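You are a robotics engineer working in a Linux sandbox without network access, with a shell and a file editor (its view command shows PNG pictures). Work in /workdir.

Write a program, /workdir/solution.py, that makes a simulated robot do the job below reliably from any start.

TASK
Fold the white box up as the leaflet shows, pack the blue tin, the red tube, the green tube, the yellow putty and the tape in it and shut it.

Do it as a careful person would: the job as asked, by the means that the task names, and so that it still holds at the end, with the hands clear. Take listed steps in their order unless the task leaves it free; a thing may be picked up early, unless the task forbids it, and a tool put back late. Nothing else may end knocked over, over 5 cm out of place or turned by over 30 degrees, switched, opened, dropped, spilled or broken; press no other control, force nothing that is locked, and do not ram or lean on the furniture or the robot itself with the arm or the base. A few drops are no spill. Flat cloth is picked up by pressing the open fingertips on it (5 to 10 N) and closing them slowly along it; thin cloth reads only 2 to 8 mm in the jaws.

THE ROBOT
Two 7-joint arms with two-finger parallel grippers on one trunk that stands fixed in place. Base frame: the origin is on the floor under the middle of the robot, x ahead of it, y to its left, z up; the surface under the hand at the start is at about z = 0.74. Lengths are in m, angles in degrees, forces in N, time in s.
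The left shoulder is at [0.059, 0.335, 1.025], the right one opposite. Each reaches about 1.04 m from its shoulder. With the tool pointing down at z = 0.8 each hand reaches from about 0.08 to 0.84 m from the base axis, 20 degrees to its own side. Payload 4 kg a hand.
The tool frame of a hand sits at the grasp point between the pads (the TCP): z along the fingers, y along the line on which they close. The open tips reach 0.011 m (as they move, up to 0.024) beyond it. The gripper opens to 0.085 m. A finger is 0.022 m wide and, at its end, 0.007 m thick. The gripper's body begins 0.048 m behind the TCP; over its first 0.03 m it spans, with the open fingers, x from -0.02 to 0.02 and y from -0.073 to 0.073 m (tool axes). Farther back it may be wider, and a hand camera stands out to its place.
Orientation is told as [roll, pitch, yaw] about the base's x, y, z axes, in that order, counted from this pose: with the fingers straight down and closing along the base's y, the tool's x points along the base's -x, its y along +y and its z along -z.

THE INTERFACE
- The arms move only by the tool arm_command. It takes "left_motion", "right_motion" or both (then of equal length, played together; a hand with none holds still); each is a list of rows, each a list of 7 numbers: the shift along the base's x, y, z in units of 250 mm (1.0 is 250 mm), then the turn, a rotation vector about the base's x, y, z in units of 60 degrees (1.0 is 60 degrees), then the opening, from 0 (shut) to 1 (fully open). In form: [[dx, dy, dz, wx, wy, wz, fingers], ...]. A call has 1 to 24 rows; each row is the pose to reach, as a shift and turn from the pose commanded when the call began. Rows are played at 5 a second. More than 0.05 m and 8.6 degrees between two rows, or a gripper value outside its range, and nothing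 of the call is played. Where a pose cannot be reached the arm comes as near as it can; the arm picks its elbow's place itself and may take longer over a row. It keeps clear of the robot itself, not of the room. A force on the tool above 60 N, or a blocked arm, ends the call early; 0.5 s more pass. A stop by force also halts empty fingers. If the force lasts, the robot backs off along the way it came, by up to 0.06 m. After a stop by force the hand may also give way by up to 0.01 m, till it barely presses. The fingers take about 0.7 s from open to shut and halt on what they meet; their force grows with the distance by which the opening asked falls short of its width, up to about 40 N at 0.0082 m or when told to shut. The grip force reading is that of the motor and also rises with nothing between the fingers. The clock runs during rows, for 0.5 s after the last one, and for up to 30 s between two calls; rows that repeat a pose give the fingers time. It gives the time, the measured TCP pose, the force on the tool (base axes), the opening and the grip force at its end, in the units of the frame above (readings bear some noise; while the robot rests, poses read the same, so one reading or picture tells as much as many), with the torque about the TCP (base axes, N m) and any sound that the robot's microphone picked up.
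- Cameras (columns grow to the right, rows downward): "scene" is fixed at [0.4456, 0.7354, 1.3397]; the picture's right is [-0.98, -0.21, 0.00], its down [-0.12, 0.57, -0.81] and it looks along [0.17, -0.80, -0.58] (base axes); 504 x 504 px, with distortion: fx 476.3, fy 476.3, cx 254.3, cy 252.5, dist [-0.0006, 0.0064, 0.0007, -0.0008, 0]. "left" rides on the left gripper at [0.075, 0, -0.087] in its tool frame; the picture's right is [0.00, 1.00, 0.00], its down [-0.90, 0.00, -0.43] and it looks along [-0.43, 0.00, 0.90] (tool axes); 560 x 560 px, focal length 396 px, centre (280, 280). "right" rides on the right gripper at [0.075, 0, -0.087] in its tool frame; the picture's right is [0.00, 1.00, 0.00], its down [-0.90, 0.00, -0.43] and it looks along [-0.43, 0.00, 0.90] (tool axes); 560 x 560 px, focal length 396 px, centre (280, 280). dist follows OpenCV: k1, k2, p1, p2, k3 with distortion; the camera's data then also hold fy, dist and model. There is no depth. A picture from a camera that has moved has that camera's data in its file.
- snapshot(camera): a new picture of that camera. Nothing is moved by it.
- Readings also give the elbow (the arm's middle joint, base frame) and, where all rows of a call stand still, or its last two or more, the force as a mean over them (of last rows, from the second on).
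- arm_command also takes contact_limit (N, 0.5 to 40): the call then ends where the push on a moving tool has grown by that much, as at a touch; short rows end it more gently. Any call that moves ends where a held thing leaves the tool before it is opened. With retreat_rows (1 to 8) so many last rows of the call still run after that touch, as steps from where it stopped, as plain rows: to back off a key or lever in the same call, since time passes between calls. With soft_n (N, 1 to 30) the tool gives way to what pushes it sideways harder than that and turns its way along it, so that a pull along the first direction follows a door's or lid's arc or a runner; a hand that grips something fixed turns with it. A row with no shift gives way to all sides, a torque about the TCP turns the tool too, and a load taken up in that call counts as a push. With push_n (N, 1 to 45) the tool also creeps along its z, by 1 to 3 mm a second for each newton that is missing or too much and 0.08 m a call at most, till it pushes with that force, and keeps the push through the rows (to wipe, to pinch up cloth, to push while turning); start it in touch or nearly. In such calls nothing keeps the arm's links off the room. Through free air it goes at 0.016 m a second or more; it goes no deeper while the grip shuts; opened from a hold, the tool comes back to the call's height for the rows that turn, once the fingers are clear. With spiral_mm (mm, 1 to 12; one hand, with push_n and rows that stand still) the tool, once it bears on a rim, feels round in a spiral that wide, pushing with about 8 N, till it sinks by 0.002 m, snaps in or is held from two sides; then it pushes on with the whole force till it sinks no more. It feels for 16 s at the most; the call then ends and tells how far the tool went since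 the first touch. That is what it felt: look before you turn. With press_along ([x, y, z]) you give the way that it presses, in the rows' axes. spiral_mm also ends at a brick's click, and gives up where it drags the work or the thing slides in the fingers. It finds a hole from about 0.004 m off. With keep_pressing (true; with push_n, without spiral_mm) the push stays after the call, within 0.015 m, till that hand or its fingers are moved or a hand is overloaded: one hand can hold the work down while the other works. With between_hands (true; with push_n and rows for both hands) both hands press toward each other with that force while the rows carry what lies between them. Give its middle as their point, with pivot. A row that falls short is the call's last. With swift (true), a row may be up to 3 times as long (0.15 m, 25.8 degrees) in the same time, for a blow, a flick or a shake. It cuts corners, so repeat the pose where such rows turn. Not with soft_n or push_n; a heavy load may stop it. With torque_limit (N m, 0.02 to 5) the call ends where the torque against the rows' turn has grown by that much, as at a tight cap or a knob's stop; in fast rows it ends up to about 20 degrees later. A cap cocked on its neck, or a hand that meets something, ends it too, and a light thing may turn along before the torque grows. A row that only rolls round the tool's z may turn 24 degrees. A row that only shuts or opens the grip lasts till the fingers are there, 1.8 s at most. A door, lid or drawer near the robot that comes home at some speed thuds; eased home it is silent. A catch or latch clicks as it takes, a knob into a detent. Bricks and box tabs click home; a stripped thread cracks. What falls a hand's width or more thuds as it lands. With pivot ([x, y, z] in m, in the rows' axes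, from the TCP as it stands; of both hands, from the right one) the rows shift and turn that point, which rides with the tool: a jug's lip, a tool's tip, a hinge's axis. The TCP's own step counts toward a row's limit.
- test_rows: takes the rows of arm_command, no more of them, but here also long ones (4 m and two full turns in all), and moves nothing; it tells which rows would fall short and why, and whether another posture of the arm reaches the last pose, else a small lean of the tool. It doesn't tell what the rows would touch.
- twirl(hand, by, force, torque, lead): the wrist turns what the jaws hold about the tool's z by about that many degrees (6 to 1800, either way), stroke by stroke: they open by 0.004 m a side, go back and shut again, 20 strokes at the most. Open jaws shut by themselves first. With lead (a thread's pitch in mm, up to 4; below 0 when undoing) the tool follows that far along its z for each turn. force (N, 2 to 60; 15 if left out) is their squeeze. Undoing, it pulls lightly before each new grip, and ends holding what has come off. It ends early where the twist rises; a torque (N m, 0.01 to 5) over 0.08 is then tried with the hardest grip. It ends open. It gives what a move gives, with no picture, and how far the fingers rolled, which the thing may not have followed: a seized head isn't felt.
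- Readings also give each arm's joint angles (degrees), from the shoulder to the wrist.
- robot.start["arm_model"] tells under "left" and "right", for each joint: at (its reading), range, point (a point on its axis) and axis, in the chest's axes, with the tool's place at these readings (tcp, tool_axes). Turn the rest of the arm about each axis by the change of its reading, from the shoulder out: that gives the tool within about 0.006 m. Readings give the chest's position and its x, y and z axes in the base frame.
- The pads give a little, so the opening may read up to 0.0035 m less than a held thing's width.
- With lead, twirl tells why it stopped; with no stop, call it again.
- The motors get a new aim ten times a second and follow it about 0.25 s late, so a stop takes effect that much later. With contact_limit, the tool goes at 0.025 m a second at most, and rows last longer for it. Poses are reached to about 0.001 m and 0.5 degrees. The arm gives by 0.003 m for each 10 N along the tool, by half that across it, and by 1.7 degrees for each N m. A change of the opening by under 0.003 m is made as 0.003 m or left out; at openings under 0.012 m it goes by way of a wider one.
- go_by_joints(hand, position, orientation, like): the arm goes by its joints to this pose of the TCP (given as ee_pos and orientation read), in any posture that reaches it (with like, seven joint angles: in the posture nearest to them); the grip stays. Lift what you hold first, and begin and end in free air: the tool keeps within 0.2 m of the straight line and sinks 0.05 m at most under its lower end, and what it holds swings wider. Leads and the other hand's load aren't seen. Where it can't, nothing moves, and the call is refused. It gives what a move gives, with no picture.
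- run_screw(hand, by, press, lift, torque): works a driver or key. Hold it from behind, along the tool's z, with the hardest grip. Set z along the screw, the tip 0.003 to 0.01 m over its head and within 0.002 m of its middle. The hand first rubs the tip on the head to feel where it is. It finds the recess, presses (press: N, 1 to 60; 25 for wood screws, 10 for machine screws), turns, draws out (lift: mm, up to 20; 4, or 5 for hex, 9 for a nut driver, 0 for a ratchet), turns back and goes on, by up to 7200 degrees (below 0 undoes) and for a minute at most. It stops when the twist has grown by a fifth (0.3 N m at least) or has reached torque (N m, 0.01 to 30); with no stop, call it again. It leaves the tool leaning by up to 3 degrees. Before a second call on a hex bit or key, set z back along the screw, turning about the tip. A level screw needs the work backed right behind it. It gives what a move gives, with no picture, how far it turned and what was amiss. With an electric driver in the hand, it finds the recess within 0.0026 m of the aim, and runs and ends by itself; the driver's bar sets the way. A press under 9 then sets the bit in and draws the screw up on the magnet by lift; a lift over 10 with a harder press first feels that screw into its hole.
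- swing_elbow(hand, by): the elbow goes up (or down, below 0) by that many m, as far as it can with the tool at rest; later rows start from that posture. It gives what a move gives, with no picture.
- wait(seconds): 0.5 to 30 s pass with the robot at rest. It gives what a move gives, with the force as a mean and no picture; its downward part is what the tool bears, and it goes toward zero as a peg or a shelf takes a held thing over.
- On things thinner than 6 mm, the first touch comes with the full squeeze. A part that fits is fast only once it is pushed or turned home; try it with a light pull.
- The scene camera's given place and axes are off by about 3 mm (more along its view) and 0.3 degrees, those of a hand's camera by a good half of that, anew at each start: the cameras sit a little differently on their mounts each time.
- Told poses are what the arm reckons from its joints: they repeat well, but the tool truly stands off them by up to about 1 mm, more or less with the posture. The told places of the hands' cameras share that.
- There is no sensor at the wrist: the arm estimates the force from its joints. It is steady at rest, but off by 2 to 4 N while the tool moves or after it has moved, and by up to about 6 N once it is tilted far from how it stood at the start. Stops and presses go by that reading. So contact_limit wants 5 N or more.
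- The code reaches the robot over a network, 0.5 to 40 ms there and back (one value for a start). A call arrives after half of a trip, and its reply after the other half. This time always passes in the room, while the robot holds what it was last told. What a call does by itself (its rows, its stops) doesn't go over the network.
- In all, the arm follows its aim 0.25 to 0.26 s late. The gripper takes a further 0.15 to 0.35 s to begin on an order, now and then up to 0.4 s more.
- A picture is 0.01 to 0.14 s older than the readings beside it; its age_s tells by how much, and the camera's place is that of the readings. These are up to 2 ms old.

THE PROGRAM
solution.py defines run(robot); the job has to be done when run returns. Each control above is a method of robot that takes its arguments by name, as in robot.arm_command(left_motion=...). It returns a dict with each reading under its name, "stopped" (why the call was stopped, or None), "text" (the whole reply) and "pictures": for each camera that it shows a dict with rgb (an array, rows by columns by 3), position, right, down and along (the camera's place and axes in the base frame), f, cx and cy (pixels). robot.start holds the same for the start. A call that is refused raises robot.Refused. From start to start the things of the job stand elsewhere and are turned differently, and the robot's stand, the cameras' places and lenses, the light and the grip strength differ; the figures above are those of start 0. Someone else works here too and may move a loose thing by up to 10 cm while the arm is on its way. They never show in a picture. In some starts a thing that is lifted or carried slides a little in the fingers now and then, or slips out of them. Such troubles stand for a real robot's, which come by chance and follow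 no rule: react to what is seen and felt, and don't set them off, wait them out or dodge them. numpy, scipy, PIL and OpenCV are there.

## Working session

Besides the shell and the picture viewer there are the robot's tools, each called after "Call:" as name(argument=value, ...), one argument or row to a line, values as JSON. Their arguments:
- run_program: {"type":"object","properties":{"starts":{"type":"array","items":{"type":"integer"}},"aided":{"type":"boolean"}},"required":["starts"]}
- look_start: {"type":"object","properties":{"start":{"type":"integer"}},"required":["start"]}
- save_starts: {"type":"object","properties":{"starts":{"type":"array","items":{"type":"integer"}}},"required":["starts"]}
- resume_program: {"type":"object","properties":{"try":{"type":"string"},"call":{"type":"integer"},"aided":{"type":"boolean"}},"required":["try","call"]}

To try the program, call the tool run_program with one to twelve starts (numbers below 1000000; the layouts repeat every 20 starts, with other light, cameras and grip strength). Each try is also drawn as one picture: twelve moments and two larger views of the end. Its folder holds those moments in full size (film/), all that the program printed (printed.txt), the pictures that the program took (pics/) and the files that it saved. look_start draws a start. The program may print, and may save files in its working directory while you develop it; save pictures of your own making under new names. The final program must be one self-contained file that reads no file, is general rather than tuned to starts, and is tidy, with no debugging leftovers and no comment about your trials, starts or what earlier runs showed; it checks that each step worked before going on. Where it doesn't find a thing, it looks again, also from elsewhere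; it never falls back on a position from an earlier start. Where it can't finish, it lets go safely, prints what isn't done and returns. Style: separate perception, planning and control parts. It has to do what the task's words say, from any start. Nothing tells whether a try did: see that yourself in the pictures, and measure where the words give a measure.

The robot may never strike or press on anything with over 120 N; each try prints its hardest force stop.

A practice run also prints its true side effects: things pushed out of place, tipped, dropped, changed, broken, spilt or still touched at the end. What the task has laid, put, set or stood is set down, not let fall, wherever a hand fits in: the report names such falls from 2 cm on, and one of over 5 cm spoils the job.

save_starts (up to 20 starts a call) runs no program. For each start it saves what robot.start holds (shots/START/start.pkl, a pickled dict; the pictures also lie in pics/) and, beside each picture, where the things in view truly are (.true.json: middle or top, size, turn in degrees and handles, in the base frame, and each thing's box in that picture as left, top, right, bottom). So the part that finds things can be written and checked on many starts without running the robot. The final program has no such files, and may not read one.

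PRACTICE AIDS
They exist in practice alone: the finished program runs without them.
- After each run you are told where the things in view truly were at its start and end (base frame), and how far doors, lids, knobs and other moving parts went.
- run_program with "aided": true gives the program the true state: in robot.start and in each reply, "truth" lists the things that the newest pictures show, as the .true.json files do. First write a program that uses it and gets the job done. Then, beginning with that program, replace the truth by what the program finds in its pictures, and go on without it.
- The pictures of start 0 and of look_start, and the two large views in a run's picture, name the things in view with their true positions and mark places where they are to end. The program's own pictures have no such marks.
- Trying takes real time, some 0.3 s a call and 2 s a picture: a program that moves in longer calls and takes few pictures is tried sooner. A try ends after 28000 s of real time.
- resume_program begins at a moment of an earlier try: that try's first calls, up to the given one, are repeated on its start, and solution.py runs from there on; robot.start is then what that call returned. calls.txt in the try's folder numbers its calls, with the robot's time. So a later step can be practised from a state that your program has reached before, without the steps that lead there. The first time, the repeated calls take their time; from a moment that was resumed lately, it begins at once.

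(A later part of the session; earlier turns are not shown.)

Call:
run_program(
  starts=[200,201,203,204,205,206,208,211,212,213,217,218],
  aided=true,
)

```text
start 200: the program ran to its end; ended at 1108 s after 589 calls; force stops 0; side effects: none; picture: runs/070_start200/film.png
truly, at the start (base frame, m): white box middle [0.667, 0.048, 0.741], turned 143.0 degrees; blue tin middle [0.655, 0.324, 0.749], turned -92.0 degrees; white box inside top [0.666, 0.046, 0.742], turned 143.0 degrees; red tube middle [0.53, 0.303, 0.748], turned -18.0 degrees; green tube middle [0.503, -0.265, 0.748], turned -8.0 degrees; yellow putty middle [0.624, -0.333, 0.748], turned -124.0 degrees; tape middle [0.665, -0.253, 0.749], turned 2.0 degrees; white box right side middle [0.583, 0.112, 0.741], turned to -0.0 degrees (shut 90.0, open 0.0); white box right front ear middle [0.645, 0.192, 0.741], turned to -0.0 degrees (shut 90.0, open 0.0); white box lid flap middle [0.493, -0.18, 0.741], turned to 0.0 degrees (shut 90.0, open 0.0); white box right back ear middle [0.523, 0.032, 0.741], turned to 0.0 degrees (shut 90.0, open 0.0); white box lid middle [0.548, -0.108, 0.741], turned to 0.0 degrees (shut 90.0, open 0.0); frame thumb nut middle [0.598, 0.43, 0.746], turned -90.0 degrees; white box left lid wing middle [0.622, -0.169, 0.741], turned to 0.0 degrees (shut 90.0, open 0.0); white box front wall middle [0.727, 0.127, 0.741], turned to -0.0 degrees (shut 90.0, open 0.0); white box right lid wing middle [0.47, -0.052, 0.741], turned to 0.0 degrees (shut 90.0, open 0.0)
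truly, at the end (base frame, m): white box middle [0.511, 0.086, 0.741], turned -178.0 degrees; white box inside top [0.511, 0.085, 0.742], turned -178.0 degrees; white box wall top middle [0.509, 0.159, 0.79], turned to 85.8 degrees (shut 90.0, open 0.0); white box lid middle [0.511, 0.08, 0.791], turned to 91.7 degrees (shut 90.0, open 0.0); white box lid flap middle [0.509, 0.152, 0.772], turned to 87.8 degrees (shut 90.0, open 0.0); white box inner wall middle [0.509, 0.156, 0.766], turned to 93.3 degrees (shut 90.0, open 0.0); white box front wall middle [0.508, 0.162, 0.766], turned to 89.4 degrees (shut 90.0, open 0.0); white box back wall middle [0.514, 0.01, 0.766], turned to 87.4 degrees (shut 90.0, open 0.0); white box left back ear middle [0.569, 0.015, 0.766], turned to 89.4 degrees (shut 90.0, open 0.0); white box left front ear middle [0.561, 0.161, 0.766], turned to 89.6 degrees (shut 90.0, open 0.0); white box left lid wing middle [0.589, 0.086, 0.772], turned to 87.8 degrees (shut 90.0, open 0.0); white box right lid wing middle [0.434, 0.081, 0.772], turned to 88.5 degrees (shut 90.0, open 0.0); white box left side middle [0.593, 0.089, 0.766], turned to 89.6 degrees (shut 90.0, open 0.0); white box right side middle [0.43, 0.083, 0.766], turned to 89.1 degrees (shut 90.0, open 0.0); frame thumb nut middle [0.598, 0.43, 0.746], turned -90.0 degrees; frame thumb nut middle [0.652, 0.43, 0.746], turned -90.0 degrees
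truly, parts that move: white box right side turns from 90 (shut) to 0 (open) degrees: -0 at the start, -0 to 141.8 on the way, 89.1 at the end; white box right front ear turns from 90 (shut) to 0 (open) degrees: -0 at the start, -12.6 to 142.2 on the way, 89.6 at the end; white box lid flap turns from 90 (shut) to 0 (open) degrees: 0 at the start, 0 to 108.2 on the way, 87.8 at the end; white box right back ear turns from 90 (shut) to 0 (open) degrees: 0 at the start, -12.6 to 153.7 on the way, 89.4 at the end; white box lid turns from 90 (shut) to 0 (open) degrees: 0 at the start, -0.9 to 91.7 on the way, 91.7 at the end; white box left lid wing turns from 90 (shut) to 0 (open) degrees: 0 at the start, 0 to 145.2 on the way, 87.8 at the end; white box front wall turns from 90 (shut) to 0 (open) degrees: -0 at the start, -1.9 to 90.7 on the way, 89.4 at the end; white box right lid wing turns from 90 (shut) to 0 (open) degrees: 0 at the start, 0 to 148.5 on the way, 88.5 at the end

start 201: the program ran to its end; ended at 1149 s after 618 calls; force stops 0; side effects: none; picture: runs/070_start201/film.png
truly, at the start (base frame, m): white box middle [0.513, 0.052, 0.741], turned -168.0 degrees; blue tin middle [0.683, 0.328, 0.749], turned 40.0 degrees; white box inside top [0.513, 0.05, 0.742], turned -168.0 degrees; red tube middle [0.547, 0.371, 0.748], turned -36.0 degrees; green tube middle [0.505, -0.273, 0.748], turned -3.0 degrees; yellow putty middle [0.683, -0.309, 0.748], turned 63.0 degrees; tape middle [0.753, -0.146, 0.749], turned 70.0 degrees; white box right lid wing middle [0.46, -0.163, 0.741], turned to 0.0 degrees (shut 90.0, open 0.0); white box wall top middle [0.487, 0.176, 0.741], turned to -0.0 degrees (shut 90.0, open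 0.0); white box inner wall middle [0.481, 0.202, 0.741], turned to -0.0 degrees (shut 90.0, open 0.0); white box front wall middle [0.492, 0.15, 0.741], turned to -0.0 degrees (shut 90.0, open 0.0); white box lid flap middle [0.571, -0.229, 0.741], turned to 0.0 degrees (shut 90.0, open 0.0); white box lid middle [0.553, -0.14, 0.741], turned to 0.0 degrees (shut 90.0, open 0.0); white box left front ear middle [0.595, 0.173, 0.741], turned to -0.0 degrees (shut 90.0, open 0.0); white box right front ear middle [0.389, 0.13, 0.741], turned to -0.0 degrees (shut 90.0, open 0.0); white box right back ear middle [0.43, -0.067, 0.741], turned to 0.0 degrees (shut 90.0, open 0.0)
truly, at the end (base frame, m): white box middle [0.462, 0.087, 0.741], turned -178.0 degrees; white box inside top [0.462, 0.086, 0.742], turned -178.0 degrees; white box wall top middle [0.459, 0.16, 0.79], turned to 86.1 degrees (shut 90.0, open 0.0); white box lid middle [0.462, 0.081, 0.79], turned to 92.0 degrees (shut 90.0, open 0.0); white box lid flap middle [0.46, 0.153, 0.771], turned to 87.6 degrees (shut 90.0, open 0.0); white box inner wall middle [0.46, 0.157, 0.766], turned to 93.1 degrees (shut 90.0, open 0.0); white box front wall middle [0.459, 0.163, 0.766], turned to 89.4 degrees (shut 90.0, open 0.0); white box back wall middle [0.464, 0.011, 0.766], turned to 87.4 degrees (shut 90.0, open 0.0); white box left back ear middle [0.519, 0.016, 0.765], turned to 89.4 degrees (shut 90.0, open 0.0); white box left front ear middle [0.512, 0.162, 0.766], turned to 89.6 degrees (shut 90.0, open 0.0); white box left lid wing middle [0.54, 0.087, 0.772], turned to 87.8 degrees (shut 90.0, open 0.0); white box right lid wing middle [0.384, 0.082, 0.772], turned to 89.0 degrees (shut 90.0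, open 0.0); white box left side middle [0.543, 0.09, 0.766], turned to 89.7 degrees (shut 90.0, open 0.0); white box right side middle [0.38, 0.085, 0.766], turned to 89.1 degrees (shut 90.0, open 0.0)
truly, parts that move: white box right lid wing turns from 90 (shut) to 0 (open) degrees: 0 at the start, 0 to 149.8 on the way, 89 at the end; white box wall top turns from 90 (shut) to 0 (open) degrees: -0 at the start, -3.4 to 90.7 on the way, 86.1 at the end; white box inner wall turns from 90 (shut) to 0 (open) degrees: -0 at the start, -0 to 123.2 on the way, 93.1 at the end; white box front wall turns from 90 (shut) to 0 (open) degrees: -0 at the start, -1.9 to 90.8 on the way, 89.4 at the end; white box lid flap turns from 90 (shut) to 0 (open) degrees: 0 at the start, 0 to 108.8 on the way, 87.6 at the end; white box lid turns from 90 (shut) to 0 (open) degrees: 0 at the start, -0.9 to 92 on the way, 92 at the end; white box left front ear turns from 90 (shut) to 0 (open) degrees: -0 at the start, -14.7 to 141.5 on the way, 89.6 at the end; white box right front ear turns from 90 (shut) to 0 (open) degrees: -0 at the start, -13.6 to 143.4 on the way, 89.6 at the end

start 203: the program ran to its end; ended at 1188 s after 649 calls; force stops 0; side effects: none; picture: runs/070_start203/film.png
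truly, at the start (base frame, m): white box middle [0.568, -0.062, 0.741], turned -171.0 degrees; blue tin middle [0.694, 0.313, 0.749], turned 65.0 degrees; white box inside top [0.568, -0.064, 0.742], turned -171.0 degrees; red tube middle [0.543, 0.261, 0.748], turned 30.0 degrees; green tube middle [0.522, -0.398, 0.748], turned 6.0 degrees; yellow putty middle [0.756, -0.193, 0.748], turned 161.0 degrees; tape middle [0.736, -0.429, 0.749], turned -87.0 degrees; white box inner wall middle [0.544, 0.09, 0.741], turned to -0.0 degrees (shut 90.0, open 0.0); white box wall top middle [0.548, 0.063, 0.741], turned to -0.0 degrees (shut 90.0, open 0.0); white box front wall middle [0.552, 0.036, 0.741], turned to -0.0 degrees (shut 90.0, open 0.0); white box right front ear middle [0.448, 0.021, 0.741], turned to -0.0 degrees (shut 90.0, open 0.0); white box left front ear middle [0.656, 0.055, 0.741], turned to -0.0 degrees (shut 90.0, open 0.0); white box right lid wing middle [0.505, -0.274, 0.741], turned to 0.0 degrees (shut 90.0, open 0.0); white box right side middle [0.464, -0.079, 0.741], turned to -0.0 degrees (shut 90.0, open 0.0); white box left side middle [0.673, -0.045, 0.741], turned to -0.0 degrees (shut 90.0, open 0.0); white box lid middle [0.6, -0.255, 0.741], turned to 0.0 degrees (shut 90.0, open 0.0)
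truly, at the end (base frame, m): white box middle [0.511, 0.089, 0.741], turned -179.0 degrees; white box inside top [0.511, 0.088, 0.742], turned -179.0 degrees; white box wall top middle [0.51, 0.162, 0.79], turned to 85.2 degrees (shut 90.0, open 0.0); white box lid middle [0.511, 0.083, 0.789], turned to 93.0 degrees (shut 90.0, open 0.0); white box lid flap middle [0.51, 0.155, 0.768], turned to 86.7 degrees (shut 90.0, open 0.0); white box inner wall middle [0.51, 0.159, 0.766], turned to 93.9 degrees (shut 90.0, open 0.0); white box front wall middle [0.51, 0.165, 0.766], turned to 89.4 degrees (shut 90.0, open 0.0); white box back wall middle [0.513, 0.013, 0.766], turned to 87.5 degrees (shut 90.0, open 0.0); white box left back ear middle [0.568, 0.017, 0.766], turned to 89.4 degrees (shut 90.0, open 0.0); white box left front ear middle [0.562, 0.163, 0.766], turned to 89.6 degrees (shut 90.0, open 0.0); white box left lid wing middle [0.589, 0.088, 0.77], turned to 87.8 degrees (shut 90.0, open 0.0); white box left side middle [0.593, 0.091, 0.766], turned to 89.4 degrees (shut 90.0, open 0.0); white box right lid wing middle [0.434, 0.085, 0.77], turned to 88.4 degrees (shut 90.0, open 0.0); white box right side middle [0.43, 0.088, 0.766], turned to 89.2 degrees (shut 90.0, open 0.0); frame thumb nut middle [0.598, 0.43, 0.746], turned -90.0 degrees; frame thumb nut middle [0.652, 0.43, 0.746], turned -90.0 degrees
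truly, parts that move: white box inner wall turns from 90 (shut) to 0 (open) degrees: -0 at the start, -0 to 124.6 on the way, 93.9 at the end; white box wall top turns from 90 (shut) to 0 (open) degrees: -0 at the start, -3.4 to 88.8 on the way, 85.2 at the end; white box front wall turns from 90 (shut) to 0 (open) degrees: -0 at the start, -1.9 to 90.8 on the way, 89.4 at the end; white box right front ear turns from 90 (shut) to 0 (open) degrees: -0 at the start, -11.3 to 144 on the way, 89.6 at the end; white box left front ear turns from 90 (shut) to 0 (open) degrees: -0 at the start, -14.2 to 141.4 on the way, 89.6 at the end; white box right lid wing turns from 90 (shut) to 0 (open) degrees: 0 at the start, 0 to 148.8 on the way, 88.4 at the end; white box right side turns from 90 (shut) to 0 (open) degrees: -0 at the start, -0 to 141.3 on the way, 89.2 at the end; white box left side turns from 90 (shut) to 0 (open) degrees: -0 at the start, -0 to 142.7 on the way, 89.4 at the end

start 204: the program ran to its end; ended at 1193 s after 657 calls; force stops 0; side effects: none; picture: runs/070_start204/film.png
truly, at the start (base frame, m): white box middle [0.531, 0.071, 0.741], turned 169.0 degrees; blue tin middle [0.753, 0.139, 0.749], turned -157.0 degrees; white box inside top [0.531, 0.07, 0.742], turned 169.0 degrees; red tube middle [0.448, 0.313, 0.748], turned 6.0 degrees; green tube middle [0.562, -0.258, 0.748], turned -32.0 degrees; yellow putty middle [0.765, 0.005, 0.748], turned -6.0 degrees; tape middle [0.663, -0.24, 0.749], turned -50.0 degrees; white box lid middle [0.493, -0.12, 0.741], turned to -0.0 degrees (shut 90.0, open 0.0); white box lid flap middle [0.475, -0.21, 0.741], turned to -0.0 degrees (shut 90.0, open 0.0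); white box left lid wing middle [0.587, -0.142, 0.741], turned to 0.0 degrees (shut 90.0, open 0.0); white box right lid wing middle [0.398, -0.105, 0.741], turned to 0.0 degrees (shut 90.0, open 0.0); white box back wall middle [0.512, -0.027, 0.741], turned to -0.0 degrees (shut 90.0, open 0.0); white box left back ear middle [0.615, -0.047, 0.741], turned to 0.0 degrees (shut 90.0, open 0.0); white box right front ear middle [0.448, 0.192, 0.741], turned to -0.0 degrees (shut 90.0, open 0.0); white box inner wall middle [0.561, 0.222, 0.741], turned to -0.0 degrees (shut 90.0, open 0.0); white box wall top middle [0.556, 0.196, 0.741], turned to -0.0 degrees (shut 90.0, open 0.0)
truly, at the end (base frame, m): white box middle [0.462, 0.086, 0.741], turned -178.0 degrees; white box inside top [0.462, 0.084, 0.742], turned -178.0 degrees; white box wall top middle [0.46, 0.159, 0.79], turned to 85.2 degrees (shut 90.0, open 0.0); white box lid middle [0.462, 0.079, 0.79], turned to 92.0 degrees (shut 90.0, open 0.0); white box lid flap middle [0.46, 0.152, 0.771], turned to 87.6 degrees (shut 90.0, open 0.0); white box inner wall middle [0.46, 0.156, 0.766], turned to 93.9 degrees (shut 90.0, open 0.0); white box front wall middle [0.46, 0.162, 0.766], turned to 89.4 degrees (shut 90.0, open 0.0); white box back wall middle [0.464, 0.009, 0.766], turned to 87.4 degrees (shut 90.0, open 0.0); white box left back ear middle [0.519, 0.015, 0.766], turned to 89.4 degrees (shut 90.0, open 0.0); white box left front ear middle [0.512, 0.16, 0.766], turned to 89.6 degrees (shut 90.0, open 0.0); white box left lid wing middle [0.54, 0.085, 0.772], turned to 87.7 degrees (shut 90.0, open 0.0); white box right lid wing middle [0.384, 0.081, 0.772], turned to 87.7 degrees (shut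 90.0, open 0.0); white box left side middle [0.544, 0.088, 0.766], turned to 89.1 degrees (shut 90.0, open 0.0); white box right side middle [0.38, 0.083, 0.766], turned to 89.1 degrees (shut 90.0, open 0.0)
truly, parts that move: white box lid turns from 90 (shut) to 0 (open) degrees: -0 at the start, -0.7 to 92 on the way, 92 at the end; white box lid flap turns from 90 (shut) to 0 (open) degrees: -0 at the start, -0 to 107.4 on the way, 87.6 at the end; white box left lid wing turns from 90 (shut) to 0 (open) degrees: 0 at the start, 0 to 144.2 on the way, 87.7 at the end; white box right lid wing turns from 90 (shut) to 0 (open) degrees: 0 at the start, 0 to 146.2 on the way, 87.7 at the end; white box back wall turns from 90 (shut) to 0 (open) degrees: -0 at the start, -2.1 to 90.5 on the way, 87.4 at the end; white box left back ear turns from 90 (shut) to 0 (open) degrees: 0 at the start, -17.6 to 149.3 on the way, 89.4 at the end; white box right front ear turns from 90 (shut) to 0 (open) degrees: -0 at the start, -13.7 to 144.4 on the way, 89.6 at the end; white box inner wall turns from 90 (shut) to 0 (open) degrees: -0 at the start, -0 to 123.5 on the way, 93.9 at the end

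start 205: the program ran to its end; ended at 1230 s after 666 calls; force stops 0; side effects: none; picture: runs/070_start205/film.png
truly, at the start (base frame, m): white box middle [0.448, 0.22, 0.741], turned 152.0 degrees; blue tin middle [0.51, 0.501, 0.749], turned -8.0 degrees; white box inside top [0.448, 0.219, 0.742], turned 152.0 degrees; red tube middle [0.368, 0.442, 0.748], turned -17.0 degrees; green tube middle [0.474, -0.214, 0.748], turned 30.0 degrees; yellow putty middle [0.458, -0.099, 0.748], turned -54.0 degrees; tape middle [0.71, -0.189, 0.749], turned 7.0 degrees; white box inner wall middle [0.521, 0.356, 0.741], turned to -0.0 degrees (shut 90.0, open 0.0); white box left lid wing middle [0.44, -0.001, 0.741], turned to 0.0 degrees (shut 90.0, open 0.0); white box wall top middle [0.508, 0.332, 0.741], turned to -0.0 degrees (shut 90.0, open 0.0); white box front wall middle [0.495, 0.308, 0.741], turned to -0.0 degrees (shut 90.0, open 0.0); frame thumb nut middle [0.552, 0.58, 0.746], turned -90.0 degrees; white box left back ear middle [0.495, 0.083, 0.741], turned to 0.0 degrees (shut 90.0, open 0.0); frame thumb nut middle [0.606, 0.58, 0.746], turned -90.0 degrees; white box lid middle [0.357, 0.047, 0.741], turned to -0.0 degrees (shut 90.0, open 0.0); white box lid flap middle [0.314, -0.033, 0.741], turned to 0.0 degrees (shut 90.0, open 0.0)
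truly, at the end (base frame, m): white box middle [0.411, 0.087, 0.741], turned -179.0 degrees; white box inside top [0.411, 0.086, 0.742], turned -179.0 degrees; white box wall top middle [0.41, 0.16, 0.79], turned to 84.8 degrees (shut 90.0, open 0.0); white box lid middle [0.411, 0.081, 0.79], turned to 92.1 degrees (shut 90.0, open 0.0); white box lid flap middle [0.41, 0.153, 0.771], turned to 87.5 degrees (shut 90.0, open 0.0); white box inner wall middle [0.41, 0.157, 0.766], turned to 94.4 degrees (shut 90.0, open 0.0); white box front wall middle [0.41, 0.163, 0.766], turned to 89.4 degrees (shut 90.0, open 0.0); white box back wall middle [0.412, 0.01, 0.766], turned to 87.4 degrees (shut 90.0, open 0.0); white box left back ear middle [0.467, 0.015, 0.766], turned to 89.4 degrees (shut 90.0, open 0.0); white box left front ear middle [0.462, 0.161, 0.766], turned to 89.6 degrees (shut 90.0, open 0.0); white box left lid wing middle [0.489, 0.085, 0.772], turned to 87.8 degrees (shut 90.0, open 0.0); white box right lid wing middle [0.333, 0.083, 0.772], turned to 87.7 degrees (shut 90.0, open 0.0); white box left side middle [0.493, 0.088, 0.766], turned to 89.5 degrees (shut 90.0, open 0.0); white box right side middle [0.33, 0.086, 0.766], turned to 89.1 degrees (shut 90.0, open 0.0); box leaflet middle [0.752, 0.209, 0.873], turned -98.0 degrees
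truly, parts that move: white box inner wall turns from 90 (shut) to 0 (open) degrees: -0 at the start, -0 to 123.6 on the way, 94.4 at the end; white box left lid wing turns from 90 (shut) to 0 (open) degrees: 0 at the start, 0 to 141.5 on the way, 87.8 at the end; white box wall top turns from 90 (shut) to 0 (open) degrees: -0 at the start, -3 to 88.8 on the way, 84.8 at the end; white box front wall turns from 90 (shut) to 0 (open) degrees: -0 at the start, -1.7 to 91.1 on the way, 89.4 at the end; white box left back ear turns from 90 (shut) to 0 (open) degrees: 0 at the start, -14.7 to 150.7 on the way, 89.4 at the end; white box lid turns from 90 (shut) to 0 (open) degrees: -0 at the start, -0.8 to 92.1 on the way, 92.1 at the end; white box lid flap turns from 90 (shut) to 0 (open) degrees: 0 at the start, 0 to 107.6 on the way, 87.5 at the end; white box back wall turns from 90 (shut) to 0 (open) degrees: -0 at the start, -1.9 to 90.5 on the way, 87.4 at the end

start 206: the program ran to its end; ended at 1102 s after 583 calls; force stops 0; side effects: none; picture: runs/070_start206/film.png
truly, at the start (base frame, m): white box middle [0.415, 0.098, 0.741], turned -170.0 degrees; blue tin middle [0.665, 0.04, 0.749], turned -12.0 degrees; white box inside top [0.415, 0.097, 0.742], turned -170.0 degrees; red tube middle [0.377, 0.305, 0.748], turned -10.0 degrees; green tube middle [0.412, -0.293, 0.748], turned 7.0 degrees; yellow putty middle [0.747, -0.278, 0.748], turned -171.0 degrees; tape middle [0.633, -0.128, 0.749], turned -149.0 degrees; white box left front ear middle [0.501, 0.217, 0.741], turned to -0.0 degrees (shut 90.0, open 0.0); white box lid flap middle [0.465, -0.184, 0.741], turned to 0.0 degrees (shut 90.0, open 0.0);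 white box left side middle [0.519, 0.117, 0.741], turned to -0.0 degrees (shut 90.0, open 0.0); easel upright middle [0.477, -0.415, 0.748], turned -90.0 degrees; white box front wall middle [0.398, 0.197, 0.741], turned to -0.0 degrees (shut 90.0, open 0.0); white box wall top middle [0.393, 0.224, 0.741], turned to -0.0 degrees (shut 90.0, open 0.0); white box inner wall middle [0.388, 0.25, 0.741], turned to -0.0 degrees (shut 90.0, open 0.0); white box lid middle [0.449, -0.094, 0.741], turned to 0.0 degrees (shut 90.0, open 0.0); easel upright middle [0.477, -0.467, 0.748], turned -90.0 degrees
truly, at the end (base frame, m): white box middle [0.409, 0.087, 0.741], turned -180.0 degrees; white box inside top [0.409, 0.085, 0.742], turned -180.0 degrees; white box wall top middle [0.409, 0.16, 0.79], turned to 85.2 degrees (shut 90.0, open 0.0); white box lid middle [0.409, 0.081, 0.79], turned to 92.0 degrees (shut 90.0, open 0.0); white box lid flap middle [0.409, 0.153, 0.771], turned to 87.6 degrees (shut 90.0, open 0.0); white box inner wall middle [0.409, 0.157, 0.766], turned to 93.9 degrees (shut 90.0, open 0.0); white box front wall middle [0.409, 0.163, 0.766], turned to 89.4 degrees (shut 90.0, open 0.0); white box back wall middle [0.41, 0.01, 0.766], turned to 87.4 degrees (shut 90.0, open 0.0); white box left back ear middle [0.464, 0.014, 0.765], turned to 89.4 degrees (shut 90.0, open 0.0); white box left front ear middle [0.461, 0.16, 0.766], turned to 89.6 degrees (shut 90.0, open 0.0); white box left lid wing middle [0.487, 0.085, 0.772], turned to 87.8 degrees (shut 90.0, open 0.0); white box right lid wing middle [0.331, 0.083, 0.772], turned to 88.3 degrees (shut 90.0, open 0.0); white box left side middle [0.491, 0.088, 0.766], turned to 89.7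 degrees (shut 90.0, open 0.0); white box right side middle [0.327, 0.086, 0.766], turned to 89.1 degrees (shut 90.0, open 0.0)
truly, parts that move: white box left front ear turns from 90 (shut) to 0 (open) degrees: -0 at the start, -14 to 141.3 on the way, 89.6 at the end; white box lid flap turns from 90 (shut) to 0 (open) degrees: 0 at the start, 0 to 109.2 on the way, 87.6 at the end; white box left side turns from 90 (shut) to 0 (open) degrees: -0 at the start, -0 to 142.6 on the way, 89.7 at the end; white box front wall turns from 90 (shut) to 0 (open) degrees: -0 at the start, -1.9 to 90.8 on the way, 89.4 at the end; white box wall top turns from 90 (shut) to 0 (open) degrees: -0 at the start, -3.4 to 88.4 on the way, 85.2 at the end; white box inner wall turns from 90 (shut) to 0 (open) degrees: -0 at the start, -0 to 123.3 on the way, 93.9 at the end; white box lid turns from 90 (shut) to 0 (open) degrees: 0 at the start, -0.8 to 92 on the way, 92 at the end; white box right lid wing turns from 90 (shut) to 0 (open) degrees: 0 at the start, 0 to 148.1 on the way, 88.3 at the end

start 208: the program ran to its end; ended at 1278 s after 697 calls; force stops 0; side effects: none; picture: runs/070_start208/film.png
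truly, at the start (base frame, m): white box middle [0.557, 0.173, 0.741], turned 159.0 degrees; blue tin middle [0.632, 0.479, 0.749], turned -177.0 degrees; white box inside top [0.557, 0.171, 0.742], turned 159.0 degrees; red tube middle [0.482, 0.393, 0.748], turned -7.0 degrees; green tube middle [0.486, -0.141, 0.748], turned -12.0 degrees; yellow putty middle [0.675, -0.058, 0.748], turned -104.0 degrees; tape middle [0.606, -0.209, 0.749], turned -114.0 degrees; white box right front ear middle [0.495, 0.306, 0.741], turned to -0.0 degrees (shut 90.0, open 0.0); white box inner wall middle [0.612, 0.316, 0.741], turned to -0.0 degrees (shut 90.0, open 0.0); white box wall top middle [0.603, 0.291, 0.741], turned to -0.0 degrees (shut 90.0, open 0.0); white box front wall middle [0.593, 0.266, 0.741], turned to -0.0 degrees (shut 90.0, open 0.0); white box right side middle [0.459, 0.211, 0.741], turned to -0.0 degrees (shut 90.0, open 0.0); white box lid flap middle [0.454, -0.095, 0.741], turned to 0.0 degrees (shut 90.0, open 0.0); white box lid middle [0.487, -0.01, 0.741], turned to -0.0 degrees (shut 90.0, open 0.0); frame thumb nut middle [0.598, 0.58, 0.746], turned -90.0 degrees; white box right lid wing middle [0.396, 0.022, 0.741], turned to 0.0 degrees (shut 90.0, open 0.0)
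truly, at the end (base frame, m): white box middle [0.511, 0.089, 0.741], turned -178.0 degrees; white box inside top [0.511, 0.087, 0.742], turned -178.0 degrees; white box wall top middle [0.508, 0.162, 0.79], turned to 84.2 degrees (shut 90.0, open 0.0); white box lid middle [0.512, 0.083, 0.791], turned to 91.6 degrees (shut 90.0, open 0.0); white box lid flap middle [0.509, 0.155, 0.772], turned to 88.0 degrees (shut 90.0, open 0.0); white box inner wall middle [0.508, 0.158, 0.766], turned to 94.9 degrees (shut 90.0, open 0.0); white box front wall middle [0.508, 0.165, 0.766], turned to 89.4 degrees (shut 90.0, open 0.0); white box back wall middle [0.514, 0.012, 0.766], turned to 87.5 degrees (shut 90.0, open 0.0); white box left back ear middle [0.569, 0.018, 0.766], turned to 89.5 degrees (shut 90.0, open 0.0); white box left front ear middle [0.561, 0.164, 0.766], turned to 89.6 degrees (shut 90.0, open 0.0); white box left lid wing middle [0.589, 0.089, 0.772], turned to 87.7 degrees (shut 90.0, open 0.0); white box right lid wing middle [0.433, 0.083, 0.772], turned to 87.7 degrees (shut 90.0, open 0.0); white box left side middle [0.593, 0.092, 0.766], turned to 89.2 degrees (shut 90.0, open 0.0); white box right side middle [0.43, 0.085, 0.766], turned to 89.0 degrees (shut 90.0, open 0.0); box leaflet middle [0.914, 0.141, 0.873], turned -89.0 degrees
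truly, parts that move: white box right front ear turns from 90 (shut) to 0 (open) degrees: -0 at the start, -11.5 to 144.7 on the way, 89.6 at the end; white box inner wall turns from 90 (shut) to 0 (open) degrees: -0 at the start, -0 to 123.5 on the way, 94.9 at the end; white box wall top turns from 90 (shut) to 0 (open) degrees: -0 at the start, -3.1 to 87.7 on the way, 84.2 at the end; white box front wall turns from 90 (shut) to 0 (open) degrees: -0 at the start, -1.8 to 91.5 on the way, 89.4 at the end; white box right side turns from 90 (shut) to 0 (open) degrees: -0 at the start, -0 to 141.4 on the way, 89 at the end; white box lid flap turns from 90 (shut) to 0 (open) degrees: 0 at the start, 0 to 107.7 on the way, 88 at the end; white box lid turns from 90 (shut) to 0 (open) degrees: -0 at the start, -0.7 to 91.6 on the way, 91.6 at the end; white box right lid wing turns from 90 (shut) to 0 (open) degrees: 0 at the start, 0 to 145.7 on the way, 87.7 at the end

start 211: the program ran to its end; ended at 1144 s after 602 calls; force stops 0; side effects: none; picture: runs/070_start211/film.png
truly, at the start (base frame, m): white box middle [0.557, -0.008, 0.741], turned 179.0 degrees; blue tin middle [0.444, 0.359, 0.749], turned 71.0 degrees; white box inside top [0.557, -0.009, 0.742], turned 179.0 degrees; red tube middle [0.549, 0.207, 0.748], turned -21.0 degrees; green tube middle [0.531, -0.379, 0.748], turned -6.0 degrees; yellow putty middle [0.736, -0.324, 0.748], turned 80.0 degrees; tape middle [0.725, -0.13, 0.749], turned -3.0 degrees; white box right lid wing middle [0.456, -0.204, 0.741], turned to 0.0 degrees (shut 90.0, open 0.0); white box lid flap middle [0.55, -0.295, 0.741], turned to 0.0 degrees (shut 90.0, open 0.0); white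 box lid middle [0.552, -0.203, 0.741], turned to 0.0 degrees (shut 90.0, open 0.0); white box right front ear middle [0.454, 0.096, 0.741], turned to -0.0 degrees (shut 90.0, open 0.0); white box right back ear middle [0.449, -0.105, 0.741], turned to 0.0 degrees (shut 90.0, open 0.0); white box inner wall middle [0.561, 0.146, 0.741], turned to -0.0 degrees (shut 90.0, open 0.0); white box wall top middle [0.56, 0.119, 0.741], turned to -0.0 degrees (shut 90.0, open 0.0); white box back wall middle [0.555, -0.108, 0.741], turned to -0.0 degrees (shut 90.0, open 0.0); white box front wall middle [0.559, 0.092, 0.741], turned to -0.0 degrees (shut 90.0, open 0.0)
truly, at the end (base frame, m): white box middle [0.459, 0.087, 0.741], turned -180.0 degrees; white box inside top [0.459, 0.085, 0.742], turned -180.0 degrees; white box wall top middle [0.459, 0.16, 0.79], turned to 86.7 degrees (shut 90.0, open 0.0); white box lid middle [0.459, 0.081, 0.789], turned to 92.8 degrees (shut 90.0, open 0.0); white box lid flap middle [0.459, 0.153, 0.769], turned to 86.9 degrees (shut 90.0, open 0.0); white box inner wall middle [0.459, 0.157, 0.766], turned to 92.5 degrees (shut 90.0, open 0.0); white box front wall middle [0.459, 0.163, 0.766], turned to 89.4 degrees (shut 90.0, open 0.0); white box back wall middle [0.46, 0.01, 0.766], turned to 87.5 degrees (shut 90.0, open 0.0); white box left back ear middle [0.515, 0.014, 0.766], turned to 89.4 degrees (shut 90.0, open 0.0); white box left front ear middle [0.511, 0.16, 0.766], turned to 89.6 degrees (shut 90.0, open 0.0); white box left lid wing middle [0.537, 0.084, 0.771], turned to 87.8 degrees (shut 90.0, open 0.0); white box left side middle [0.541, 0.087, 0.766], turned to 89.4 degrees (shut 90.0, open 0.0); white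 box right lid wing middle [0.381, 0.083, 0.771], turned to 87.7 degrees (shut 90.0, open 0.0); white box right side middle [0.378, 0.086, 0.766], turned to 89.2 degrees (shut 90.0, open 0.0); frame thumb nut middle [0.548, 0.43, 0.746], turned -90.0 degrees; frame thumb nut middle [0.602, 0.43, 0.746], turned -90.0 degrees
truly, parts that move: white box right lid wing turns from 90 (shut) to 0 (open) degrees: 0 at the start, 0 to 148 on the way, 87.7 at the end; white box lid flap turns from 90 (shut) to 0 (open) degrees: 0 at the start, 0 to 108.7 on the way, 86.9 at the end; white box lid turns from 90 (shut) to 0 (open) degrees: 0 at the start, -0.7 to 92.8 on the way, 92.8 at the end; white box right front ear turns from 90 (shut) to 0 (open) degrees: -0 at the start, -16.9 to 143.4 on the way, 89.6 at the end; white box right back ear turns from 90 (shut) to 0 (open) degrees: 0 at the start, -16.9 to 152.9 on the way, 89.5 at the end; white box inner wall turns from 90 (shut) to 0 (open) degrees: -0 at the start, -0 to 122.4 on the way, 92.5 at the end; white box wall top turns from 90 (shut) to 0 (open) degrees: -0 at the start, -3.2 to 90.6 on the way, 86.7 at the end; white box back wall turns from 90 (shut) to 0 (open) degrees: -0 at the start, -2 to 90.5 on the way, 87.5 at the end

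start 212: the program ran to its end; ended at 1164 s after 616 calls; force stops 0; side effects: none; picture: runs/070_start212/film.png
truly, at the start (base frame, m): white box middle [0.611, -0.001, 0.741], turned 150.0 degrees; blue tin middle [0.67, 0.273, 0.749], turned -171.0 degrees; white box inside top [0.61, -0.003, 0.742], turned 150.0 degrees; red tube middle [0.517, 0.154, 0.748], turned 13.0 degrees; green tube middle [0.567, -0.352, 0.748], turned 19.0 degrees; yellow putty middle [0.67, -0.228, 0.748], turned 57.0 degrees; tape middle [0.77, -0.19, 0.749], turned -126.0 degrees; white box lid flap middle [0.468, -0.25, 0.741], turned to 0.0 degrees (shut 90.0, open 0.0); white box lid middle [0.514, -0.171, 0.741], turned to 0.0 degrees (shut 90.0, open 0.0); white box right side middle [0.52, 0.051, 0.741], turned to -0.0 degrees (shut 90.0, open 0.0); white box left lid wing middle [0.595, -0.221, 0.741], turned to 0.0 degrees (shut 90.0, open 0.0); white box right front ear middle [0.571, 0.14, 0.741], turned to -0.0 degrees (shut 90.0, open 0.0); white box right lid wing middle [0.429, -0.126, 0.741], turned to 0.0 degrees (shut 90.0, open 0.0); white box right back ear middle [0.47, -0.035, 0.741], turned to 0.0 degrees (shut 90.0, open 0.0); white box back wall middle [0.561, -0.088, 0.741], turned to -0.0 degrees (shut 90.0, open 0.0); white box left back ear middle [0.653, -0.14, 0.741], turned to 0.0 degrees (shut 90.0, open 0.0)
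truly, at the end (base frame, m): white box middle [0.51, 0.085, 0.741], turned -179.0 degrees; white box inside top [0.51, 0.083, 0.742], turned -179.0 degrees; white box wall top middle [0.509, 0.158, 0.79], turned to 86.6 degrees (shut 90.0, open 0.0); white box lid middle [0.51, 0.078, 0.788], turned to 94.1 degrees (shut 90.0, open 0.0); white box back wall middle [0.511, 0.008, 0.766], turned to 87.6 degrees (shut 90.0, open 0.0); white box inner wall middle [0.509, 0.154, 0.766], turned to 92.5 degrees (shut 90.0, open 0.0); white box front wall middle [0.509, 0.16, 0.766], turned to 89.4 degrees (shut 90.0, open 0.0); white box left back ear middle [0.566, 0.012, 0.765], turned to 89.5 degrees (shut 90.0, open 0.0); white box lid flap middle [0.509, 0.15, 0.765], turned to 85.7 degrees (shut 90.0, open 0.0); white box left front ear middle [0.561, 0.158, 0.765], turned to 89.6 degrees (shut 90.0, open 0.0); white box right back ear middle [0.456, 0.011, 0.766], turned to 89.6 degrees (shut 90.0, open 0.0); white box left lid wing middle [0.588, 0.082, 0.769], turned to 87.9 degrees (shut 90.0, open 0.0); white box left side middle [0.591, 0.086, 0.766], turned to 89.8 degrees (shut 90.0, open 0.0); white box right lid wing middle [0.432, 0.08, 0.769], turned to 88.9 degrees (shut 90.0, open 0.0); white box right side middle [0.429, 0.083, 0.766], turned to 89.4 degrees (shut 90.0, open 0.0); cream window mount middle [0.503, 0.493, 0.755], turned -90.0 degrees
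truly, parts that move: white box lid flap turns from 90 (shut) to 0 (open) degrees: 0 at the start, 0 to 109.5 on the way, 85.7 at the end; white box lid turns from 90 (shut) to 0 (open) degrees: 0 at the start, -0.9 to 94.1 on the way, 94.1 at the end; white box right side turns from 90 (shut) to 0 (open) degrees: -0 at the start, -0 to 143 on the way, 89.4 at the end; white box left lid wing turns from 90 (shut) to 0 (open) degrees: 0 at the start, 0 to 146 on the way, 87.9 at the end; white box right front ear turns from 90 (shut) to 0 (open) degrees: -0 at the start, -16 to 143 on the way, 89.6 at the end; white box right lid wing turns from 90 (shut) to 0 (open) degrees: 0 at the start, 0 to 149.7 on the way, 88.9 at the end; white box right back ear turns from 90 (shut) to 0 (open) degrees: 0 at the start, -15 to 152.6 on the way, 89.6 at the end; white box back wall turns from 90 (shut) to 0 (open) degrees: -0 at the start, -1.9 to 90.5 on the way, 87.6 at the end

start 213: the program ran to its end; ended at 1179 s after 635 calls; force stops 0; side effects: none; picture: runs/070_start213/film.png
truly, at the start (base frame, m): white box middle [0.551, 0.04, 0.741], turned -177.0 degrees; blue tin middle [0.665, 0.322, 0.749], turned -44.0 degrees; white box inside top [0.551, 0.039, 0.742], turned -177.0 degrees; red tube middle [0.53, 0.265, 0.748], turned -1.0 degrees; green tube middle [0.475, -0.318, 0.748], turned -4.0 degrees; yellow putty middle [0.702, -0.338, 0.748], turned -33.0 degrees; tape middle [0.599, -0.453, 0.749], turned 1.0 degrees; white box lid flap middle [0.567, -0.246, 0.741], turned to 0.0 degrees (shut 90.0, open 0.0); white box right lid wing middle [0.466, -0.164, 0.741], turned to 0.0 degrees (shut 90.0, open 0.0); white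 box lid middle [0.562, -0.155, 0.741], turned to 0.0 degrees (shut 90.0, open 0.0); white box right front ear middle [0.441, 0.136, 0.741], turned to -0.0 degrees (shut 90.0, open 0.0); white box right back ear middle [0.451, -0.065, 0.741], turned to 0.0 degrees (shut 90.0, open 0.0); white box right side middle [0.446, 0.034, 0.741], turned to -0.0 degrees (shut 90.0, open 0.0); white box left lid wing middle [0.658, -0.153, 0.741], turned to 0.0 degrees (shut 90.0, open 0.0); white box back wall middle [0.557, -0.06, 0.741], turned to -0.0 degrees (shut 90.0, open 0.0); white box front wall middle [0.546, 0.14, 0.741], turned to -0.0 degrees (shut 90.0, open 0.0)
truly, at the end (base frame, m): white box middle [0.509, 0.086, 0.741], turned -180.0 degrees; white box inside top [0.509, 0.085, 0.742], turned -180.0 degrees; white box wall top middle [0.509, 0.159, 0.79], turned to 85.7 degrees (shut 90.0, open 0.0); white box lid middle [0.509, 0.08, 0.789], turned to 92.8 degrees (shut 90.0, open 0.0); white box lid flap middle [0.509, 0.152, 0.769], turned to 87.0 degrees (shut 90.0, open 0.0); white box inner wall middle [0.509, 0.156, 0.766], turned to 93.5 degrees (shut 90.0, open 0.0); white box front wall middle [0.509, 0.162, 0.766], turned to 89.4 degrees (shut 90.0, open 0.0); white box back wall middle [0.51, 0.01, 0.766], turned to 87.6 degrees (shut 90.0, open 0.0); white box left back ear middle [0.564, 0.014, 0.766], turned to 89.5 degrees (shut 90.0, open 0.0); white box left front ear middle [0.561, 0.16, 0.766], turned to 89.6 degrees (shut 90.0, open 0.0); white box left lid wing middle [0.587, 0.084, 0.771], turned to 87.8 degrees (shut 90.0, open 0.0); white box right lid wing middle [0.431, 0.083, 0.771], turned to 88.8 degrees (shut 90.0, open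 0.0); white box left side middle [0.591, 0.087, 0.766], turned to 89.6 degrees (shut 90.0, open 0.0); white box right side middle [0.428, 0.086, 0.766], turned to 89.2 degrees (shut 90.0, open 0.0); frame thumb nut middle [0.652, 0.43, 0.746], turned -90.0 degrees; cream window mount middle [0.503, 0.493, 0.755], turned -90.0 degrees
truly, parts that move: white box lid flap turns from 90 (shut) to 0 (open) degrees: 0 at the start, 0 to 107.4 on the way, 87 at the end; white box right lid wing turns from 90 (shut) to 0 (open) degrees: 0 at the start, 0 to 149.2 on the way, 88.8 at the end; white box lid turns from 90 (shut) to 0 (open) degrees: 0 at the start, -0.7 to 92.8 on the way, 92.8 at the end; white box right front ear turns from 90 (shut) to 0 (open) degrees: -0 at the start, -9.7 to 143.6 on the way, 89.6 at the end; white box right back ear turns from 90 (shut) to 0 (open) degrees: 0 at the start, -9.7 to 152.8 on the way, 89.4 at the end; white box right side turns from 90 (shut) to 0 (open) degrees: -0 at the start, -0 to 140.5 on the way, 89.2 at the end; white box left lid wing turns from 90 (shut) to 0 (open) degrees: 0 at the start, 0 to 143.7 on the way, 87.8 at the end; white box back wall turns from 90 (shut) to 0 (open) degrees: -0 at the start, -2.5 to 90.5 on the way, 87.6 at the end

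start 217: the program ran to its end; ended at 1142 s after 614 calls; force stops 0; side effects: none; picture: runs/070_start217/film.png
truly, at the start (base frame, m): white box middle [0.536, 0.029, 0.741], turned -163.0 degrees; blue tin middle [0.723, 0.296, 0.749], turned 109.0 degrees; white box inside top [0.537, 0.028, 0.742], turned -163.0 degrees; red tube middle [0.552, 0.289, 0.748], turned -3.0 degrees; green tube middle [0.56, -0.368, 0.748], turned 8.0 degrees; yellow putty middle [0.75, -0.231, 0.748], turned 96.0 degrees; tape middle [0.772, -0.11, 0.749], turned -129.0 degrees; white box right lid wing middle [0.501, -0.189, 0.741], turned to 0.0 degrees (shut 90.0, open 0.0); white box lid middle [0.592, -0.158, 0.741], turned to 0.0 degrees (shut 90.0, open 0.0); white box lid flap middle [0.618, -0.245, 0.741], turned to 0.0 degrees (shut 90.0, open 0.0); white box right back ear middle [0.464, -0.096, 0.741], turned to 0.0 degrees (shut 90.0, open 0.0); white box back wall middle [0.565, -0.067, 0.741], turned to -0.0 degrees (shut 90.0, open 0.0); white box left lid wing middle [0.685, -0.134, 0.741], turned to 0.0 degrees (shut 90.0, open 0.0); white box right side middle [0.435, -0.001, 0.741], turned to -0.0 degrees (shut 90.0, open 0.0); white box inner wall middle [0.493, 0.177, 0.741], turned to -0.0 degrees (shut 90.0, open 0.0); white box wall top middle [0.5, 0.151, 0.741], turned to -0.0 degrees (shut 90.0, open 0.0)
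truly, at the end (base frame, m): white box middle [0.46, 0.085, 0.741], turned -180.0 degrees; white box inside top [0.46, 0.083, 0.742], turned -180.0 degrees; white box wall top middle [0.46, 0.158, 0.79], turned to 87.9 degrees (shut 90.0, open 0.0); white box lid middle [0.46, 0.078, 0.789], turned to 92.7 degrees (shut 90.0, open 0.0); white box lid flap middle [0.46, 0.151, 0.769], turned to 87.0 degrees (shut 90.0, open 0.0); white box front wall middle [0.46, 0.161, 0.766], turned to 89.4 degrees (shut 90.0, open 0.0); white box inner wall middle [0.46, 0.154, 0.766], turned to 91.2 degrees (shut 90.0, open 0.0); white box back wall middle [0.46, 0.008, 0.766], turned to 87.5 degrees (shut 90.0, open 0.0); white box left back ear middle [0.515, 0.012, 0.765], turned to 89.4 degrees (shut 90.0, open 0.0); white box left front ear middle [0.512, 0.158, 0.765], turned to 89.6 degrees (shut 90.0, open 0.0); white box left lid wing middle [0.538, 0.082, 0.771], turned to 87.9 degrees (shut 90.0, open 0.0); white box left side middle [0.541, 0.085, 0.766], turned to 89.9 degrees (shut 90.0, open 0.0); white box right lid wing middle [0.382, 0.082, 0.771], turned to 88.3 degrees (shut 90.0, open 0.0); white box right side middle [0.378, 0.085, 0.766], turned to 89.2 degrees (shut 90.0, open 0.0); frame thumb nut middle [0.548, 0.43, 0.746], turned -90.0 degrees; frame thumb nut middle [0.602, 0.43, 0.746], turned -90.0 degrees
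truly, parts that move: white box right lid wing turns from 90 (shut) to 0 (open) degrees: 0 at the start, 0 to 148.4 on the way, 88.3 at the end; white box lid turns from 90 (shut) to 0 (open) degrees: 0 at the start, -0.8 to 92.7 on the way, 92.7 at the end; white box lid flap turns from 90 (shut) to 0 (open) degrees: 0 at the start, 0 to 109.8 on the way, 87 at the end; white box right back ear turns from 90 (shut) to 0 (open) degrees: 0 at the start, -14.7 to 153.7 on the way, 89.4 at the end; white box back wall turns from 90 (shut) to 0 (open) degrees: -0 at the start, -2.1 to 90.5 on the way, 87.5 at the end; white box left lid wing turns from 90 (shut) to 0 (open) degrees: 0 at the start, 0 to 146.3 on the way, 87.9 at the end; white box right side turns from 90 (shut) to 0 (open) degrees: -0 at the start, -0 to 142.8 on the way, 89.2 at the end; white box inner wall turns from 90 (shut) to 0 (open) degrees: -0 at the start, -0 to 123.7 on the way, 91.2 at the end

start 218: the program ran to its end; ended at 1319 s after 726 calls; force stops 0; side effects: none; picture: runs/070_start218/film.png
truly, at the start (base frame, m): white box middle [0.58, 0.115, 0.741], turned 166.0 degrees; blue tin middle [0.678, 0.314, 0.749], turned 13.0 degrees; white box inside top [0.579, 0.113, 0.742], turned 166.0 degrees; red tube middle [0.561, 0.33, 0.748], turned -36.0 degrees; green tube middle [0.515, -0.257, 0.748], turned 25.0 degrees; yellow putty middle [0.643, -0.217, 0.748], turned -23.0 degrees; tape middle [0.742, -0.082, 0.749], turned -68.0 degrees; white box right front ear middle [0.502, 0.239, 0.741], turned to -0.0 degrees (shut 90.0, open 0.0); white box lid flap middle [0.511, -0.164, 0.741], turned to 0.0 degrees (shut 90.0, open 0.0); white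 box lid middle [0.533, -0.075, 0.741], turned to 0.0 degrees (shut 90.0, open 0.0); white box right side middle [0.477, 0.14, 0.741], turned to -0.0 degrees (shut 90.0, open 0.0); white box left lid wing middle [0.625, -0.101, 0.741], turned to 0.0 degrees (shut 90.0, open 0.0); white box wall top middle [0.61, 0.238, 0.741], turned to -0.0 degrees (shut 90.0, open 0.0); white box front wall middle [0.603, 0.212, 0.741], turned to -0.0 degrees (shut 90.0, open 0.0); white box inner wall middle [0.616, 0.264, 0.741], turned to -0.0 degrees (shut 90.0, open 0.0); white box right lid wing middle [0.439, -0.055, 0.741], turned to 0.0 degrees (shut 90.0, open 0.0)
truly, at the end (base frame, m): white box middle [0.511, 0.089, 0.741], turned -177.0 degrees; white box inside top [0.511, 0.087, 0.742], turned -177.0 degrees; white box wall top middle [0.508, 0.162, 0.79], turned to 87.2 degrees (shut 90.0, open 0.0); white box lid middle [0.511, 0.083, 0.791], turned to 91.6 degrees (shut 90.0, open 0.0); white box lid flap middle [0.508, 0.155, 0.772], turned to 88.0 degrees (shut 90.0, open 0.0); white box front wall middle [0.508, 0.165, 0.766], turned to 89.4 degrees (shut 90.0, open 0.0); white box inner wall middle [0.508, 0.158, 0.766], turned to 91.9 degrees (shut 90.0, open 0.0); white box back wall middle [0.515, 0.012, 0.766], turned to 87.6 degrees (shut 90.0, open 0.0); white box left back ear middle [0.569, 0.018, 0.766], turned to 89.4 degrees (shut 90.0, open 0.0); white box left front ear middle [0.56, 0.164, 0.766], turned to 89.6 degrees (shut 90.0, open 0.0); white box left lid wing middle [0.589, 0.09, 0.772], turned to 87.7 degrees (shut 90.0, open 0.0); white box right lid wing middle [0.433, 0.083, 0.772], turned to 87.9 degrees (shut 90.0, open 0.0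); white box left side middle [0.593, 0.092, 0.766], turned to 89.3 degrees (shut 90.0, open 0.0); white box right side middle [0.43, 0.085, 0.766], turned to 89.1 degrees (shut 90.0, open 0.0); frame thumb nut middle [0.598, 0.48, 0.746], turned -90.0 degrees; frame thumb nut middle [0.652, 0.48, 0.746], turned -90.0 degrees
truly, parts that move: white box right front ear turns from 90 (shut) to 0 (open) degrees: -0 at the start, -12.4 to 144.4 on the way, 89.6 at the end; white box lid flap turns from 90 (shut) to 0 (open) degrees: 0 at the start, 0 to 109.3 on the way, 88 at the end; white box lid turns from 90 (shut) to 0 (open) degrees: 0 at the start, -1 to 91.6 on the way, 91.6 at the end; white box right side turns from 90 (shut) to 0 (open) degrees: -0 at the start, -0 to 141.7 on the way, 89.1 at the end; white box left lid wing turns from 90 (shut) to 0 (open) degrees: 0 at the start, 0 to 143.8 on the way, 87.7 at the end; white box wall top turns from 90 (shut) to 0 (open) degrees: -0 at the start, -3.4 to 90.6 on the way, 87.2 at the end; white box front wall turns from 90 (shut) to 0 (open) degrees: -0 at the start, -1.9 to 90.9 on the way, 89.4 at the end; white box inner wall turns from 90 (shut) to 0 (open) degrees: -0 at the start, -0 to 123.3 on the way, 91.9 at the end
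```

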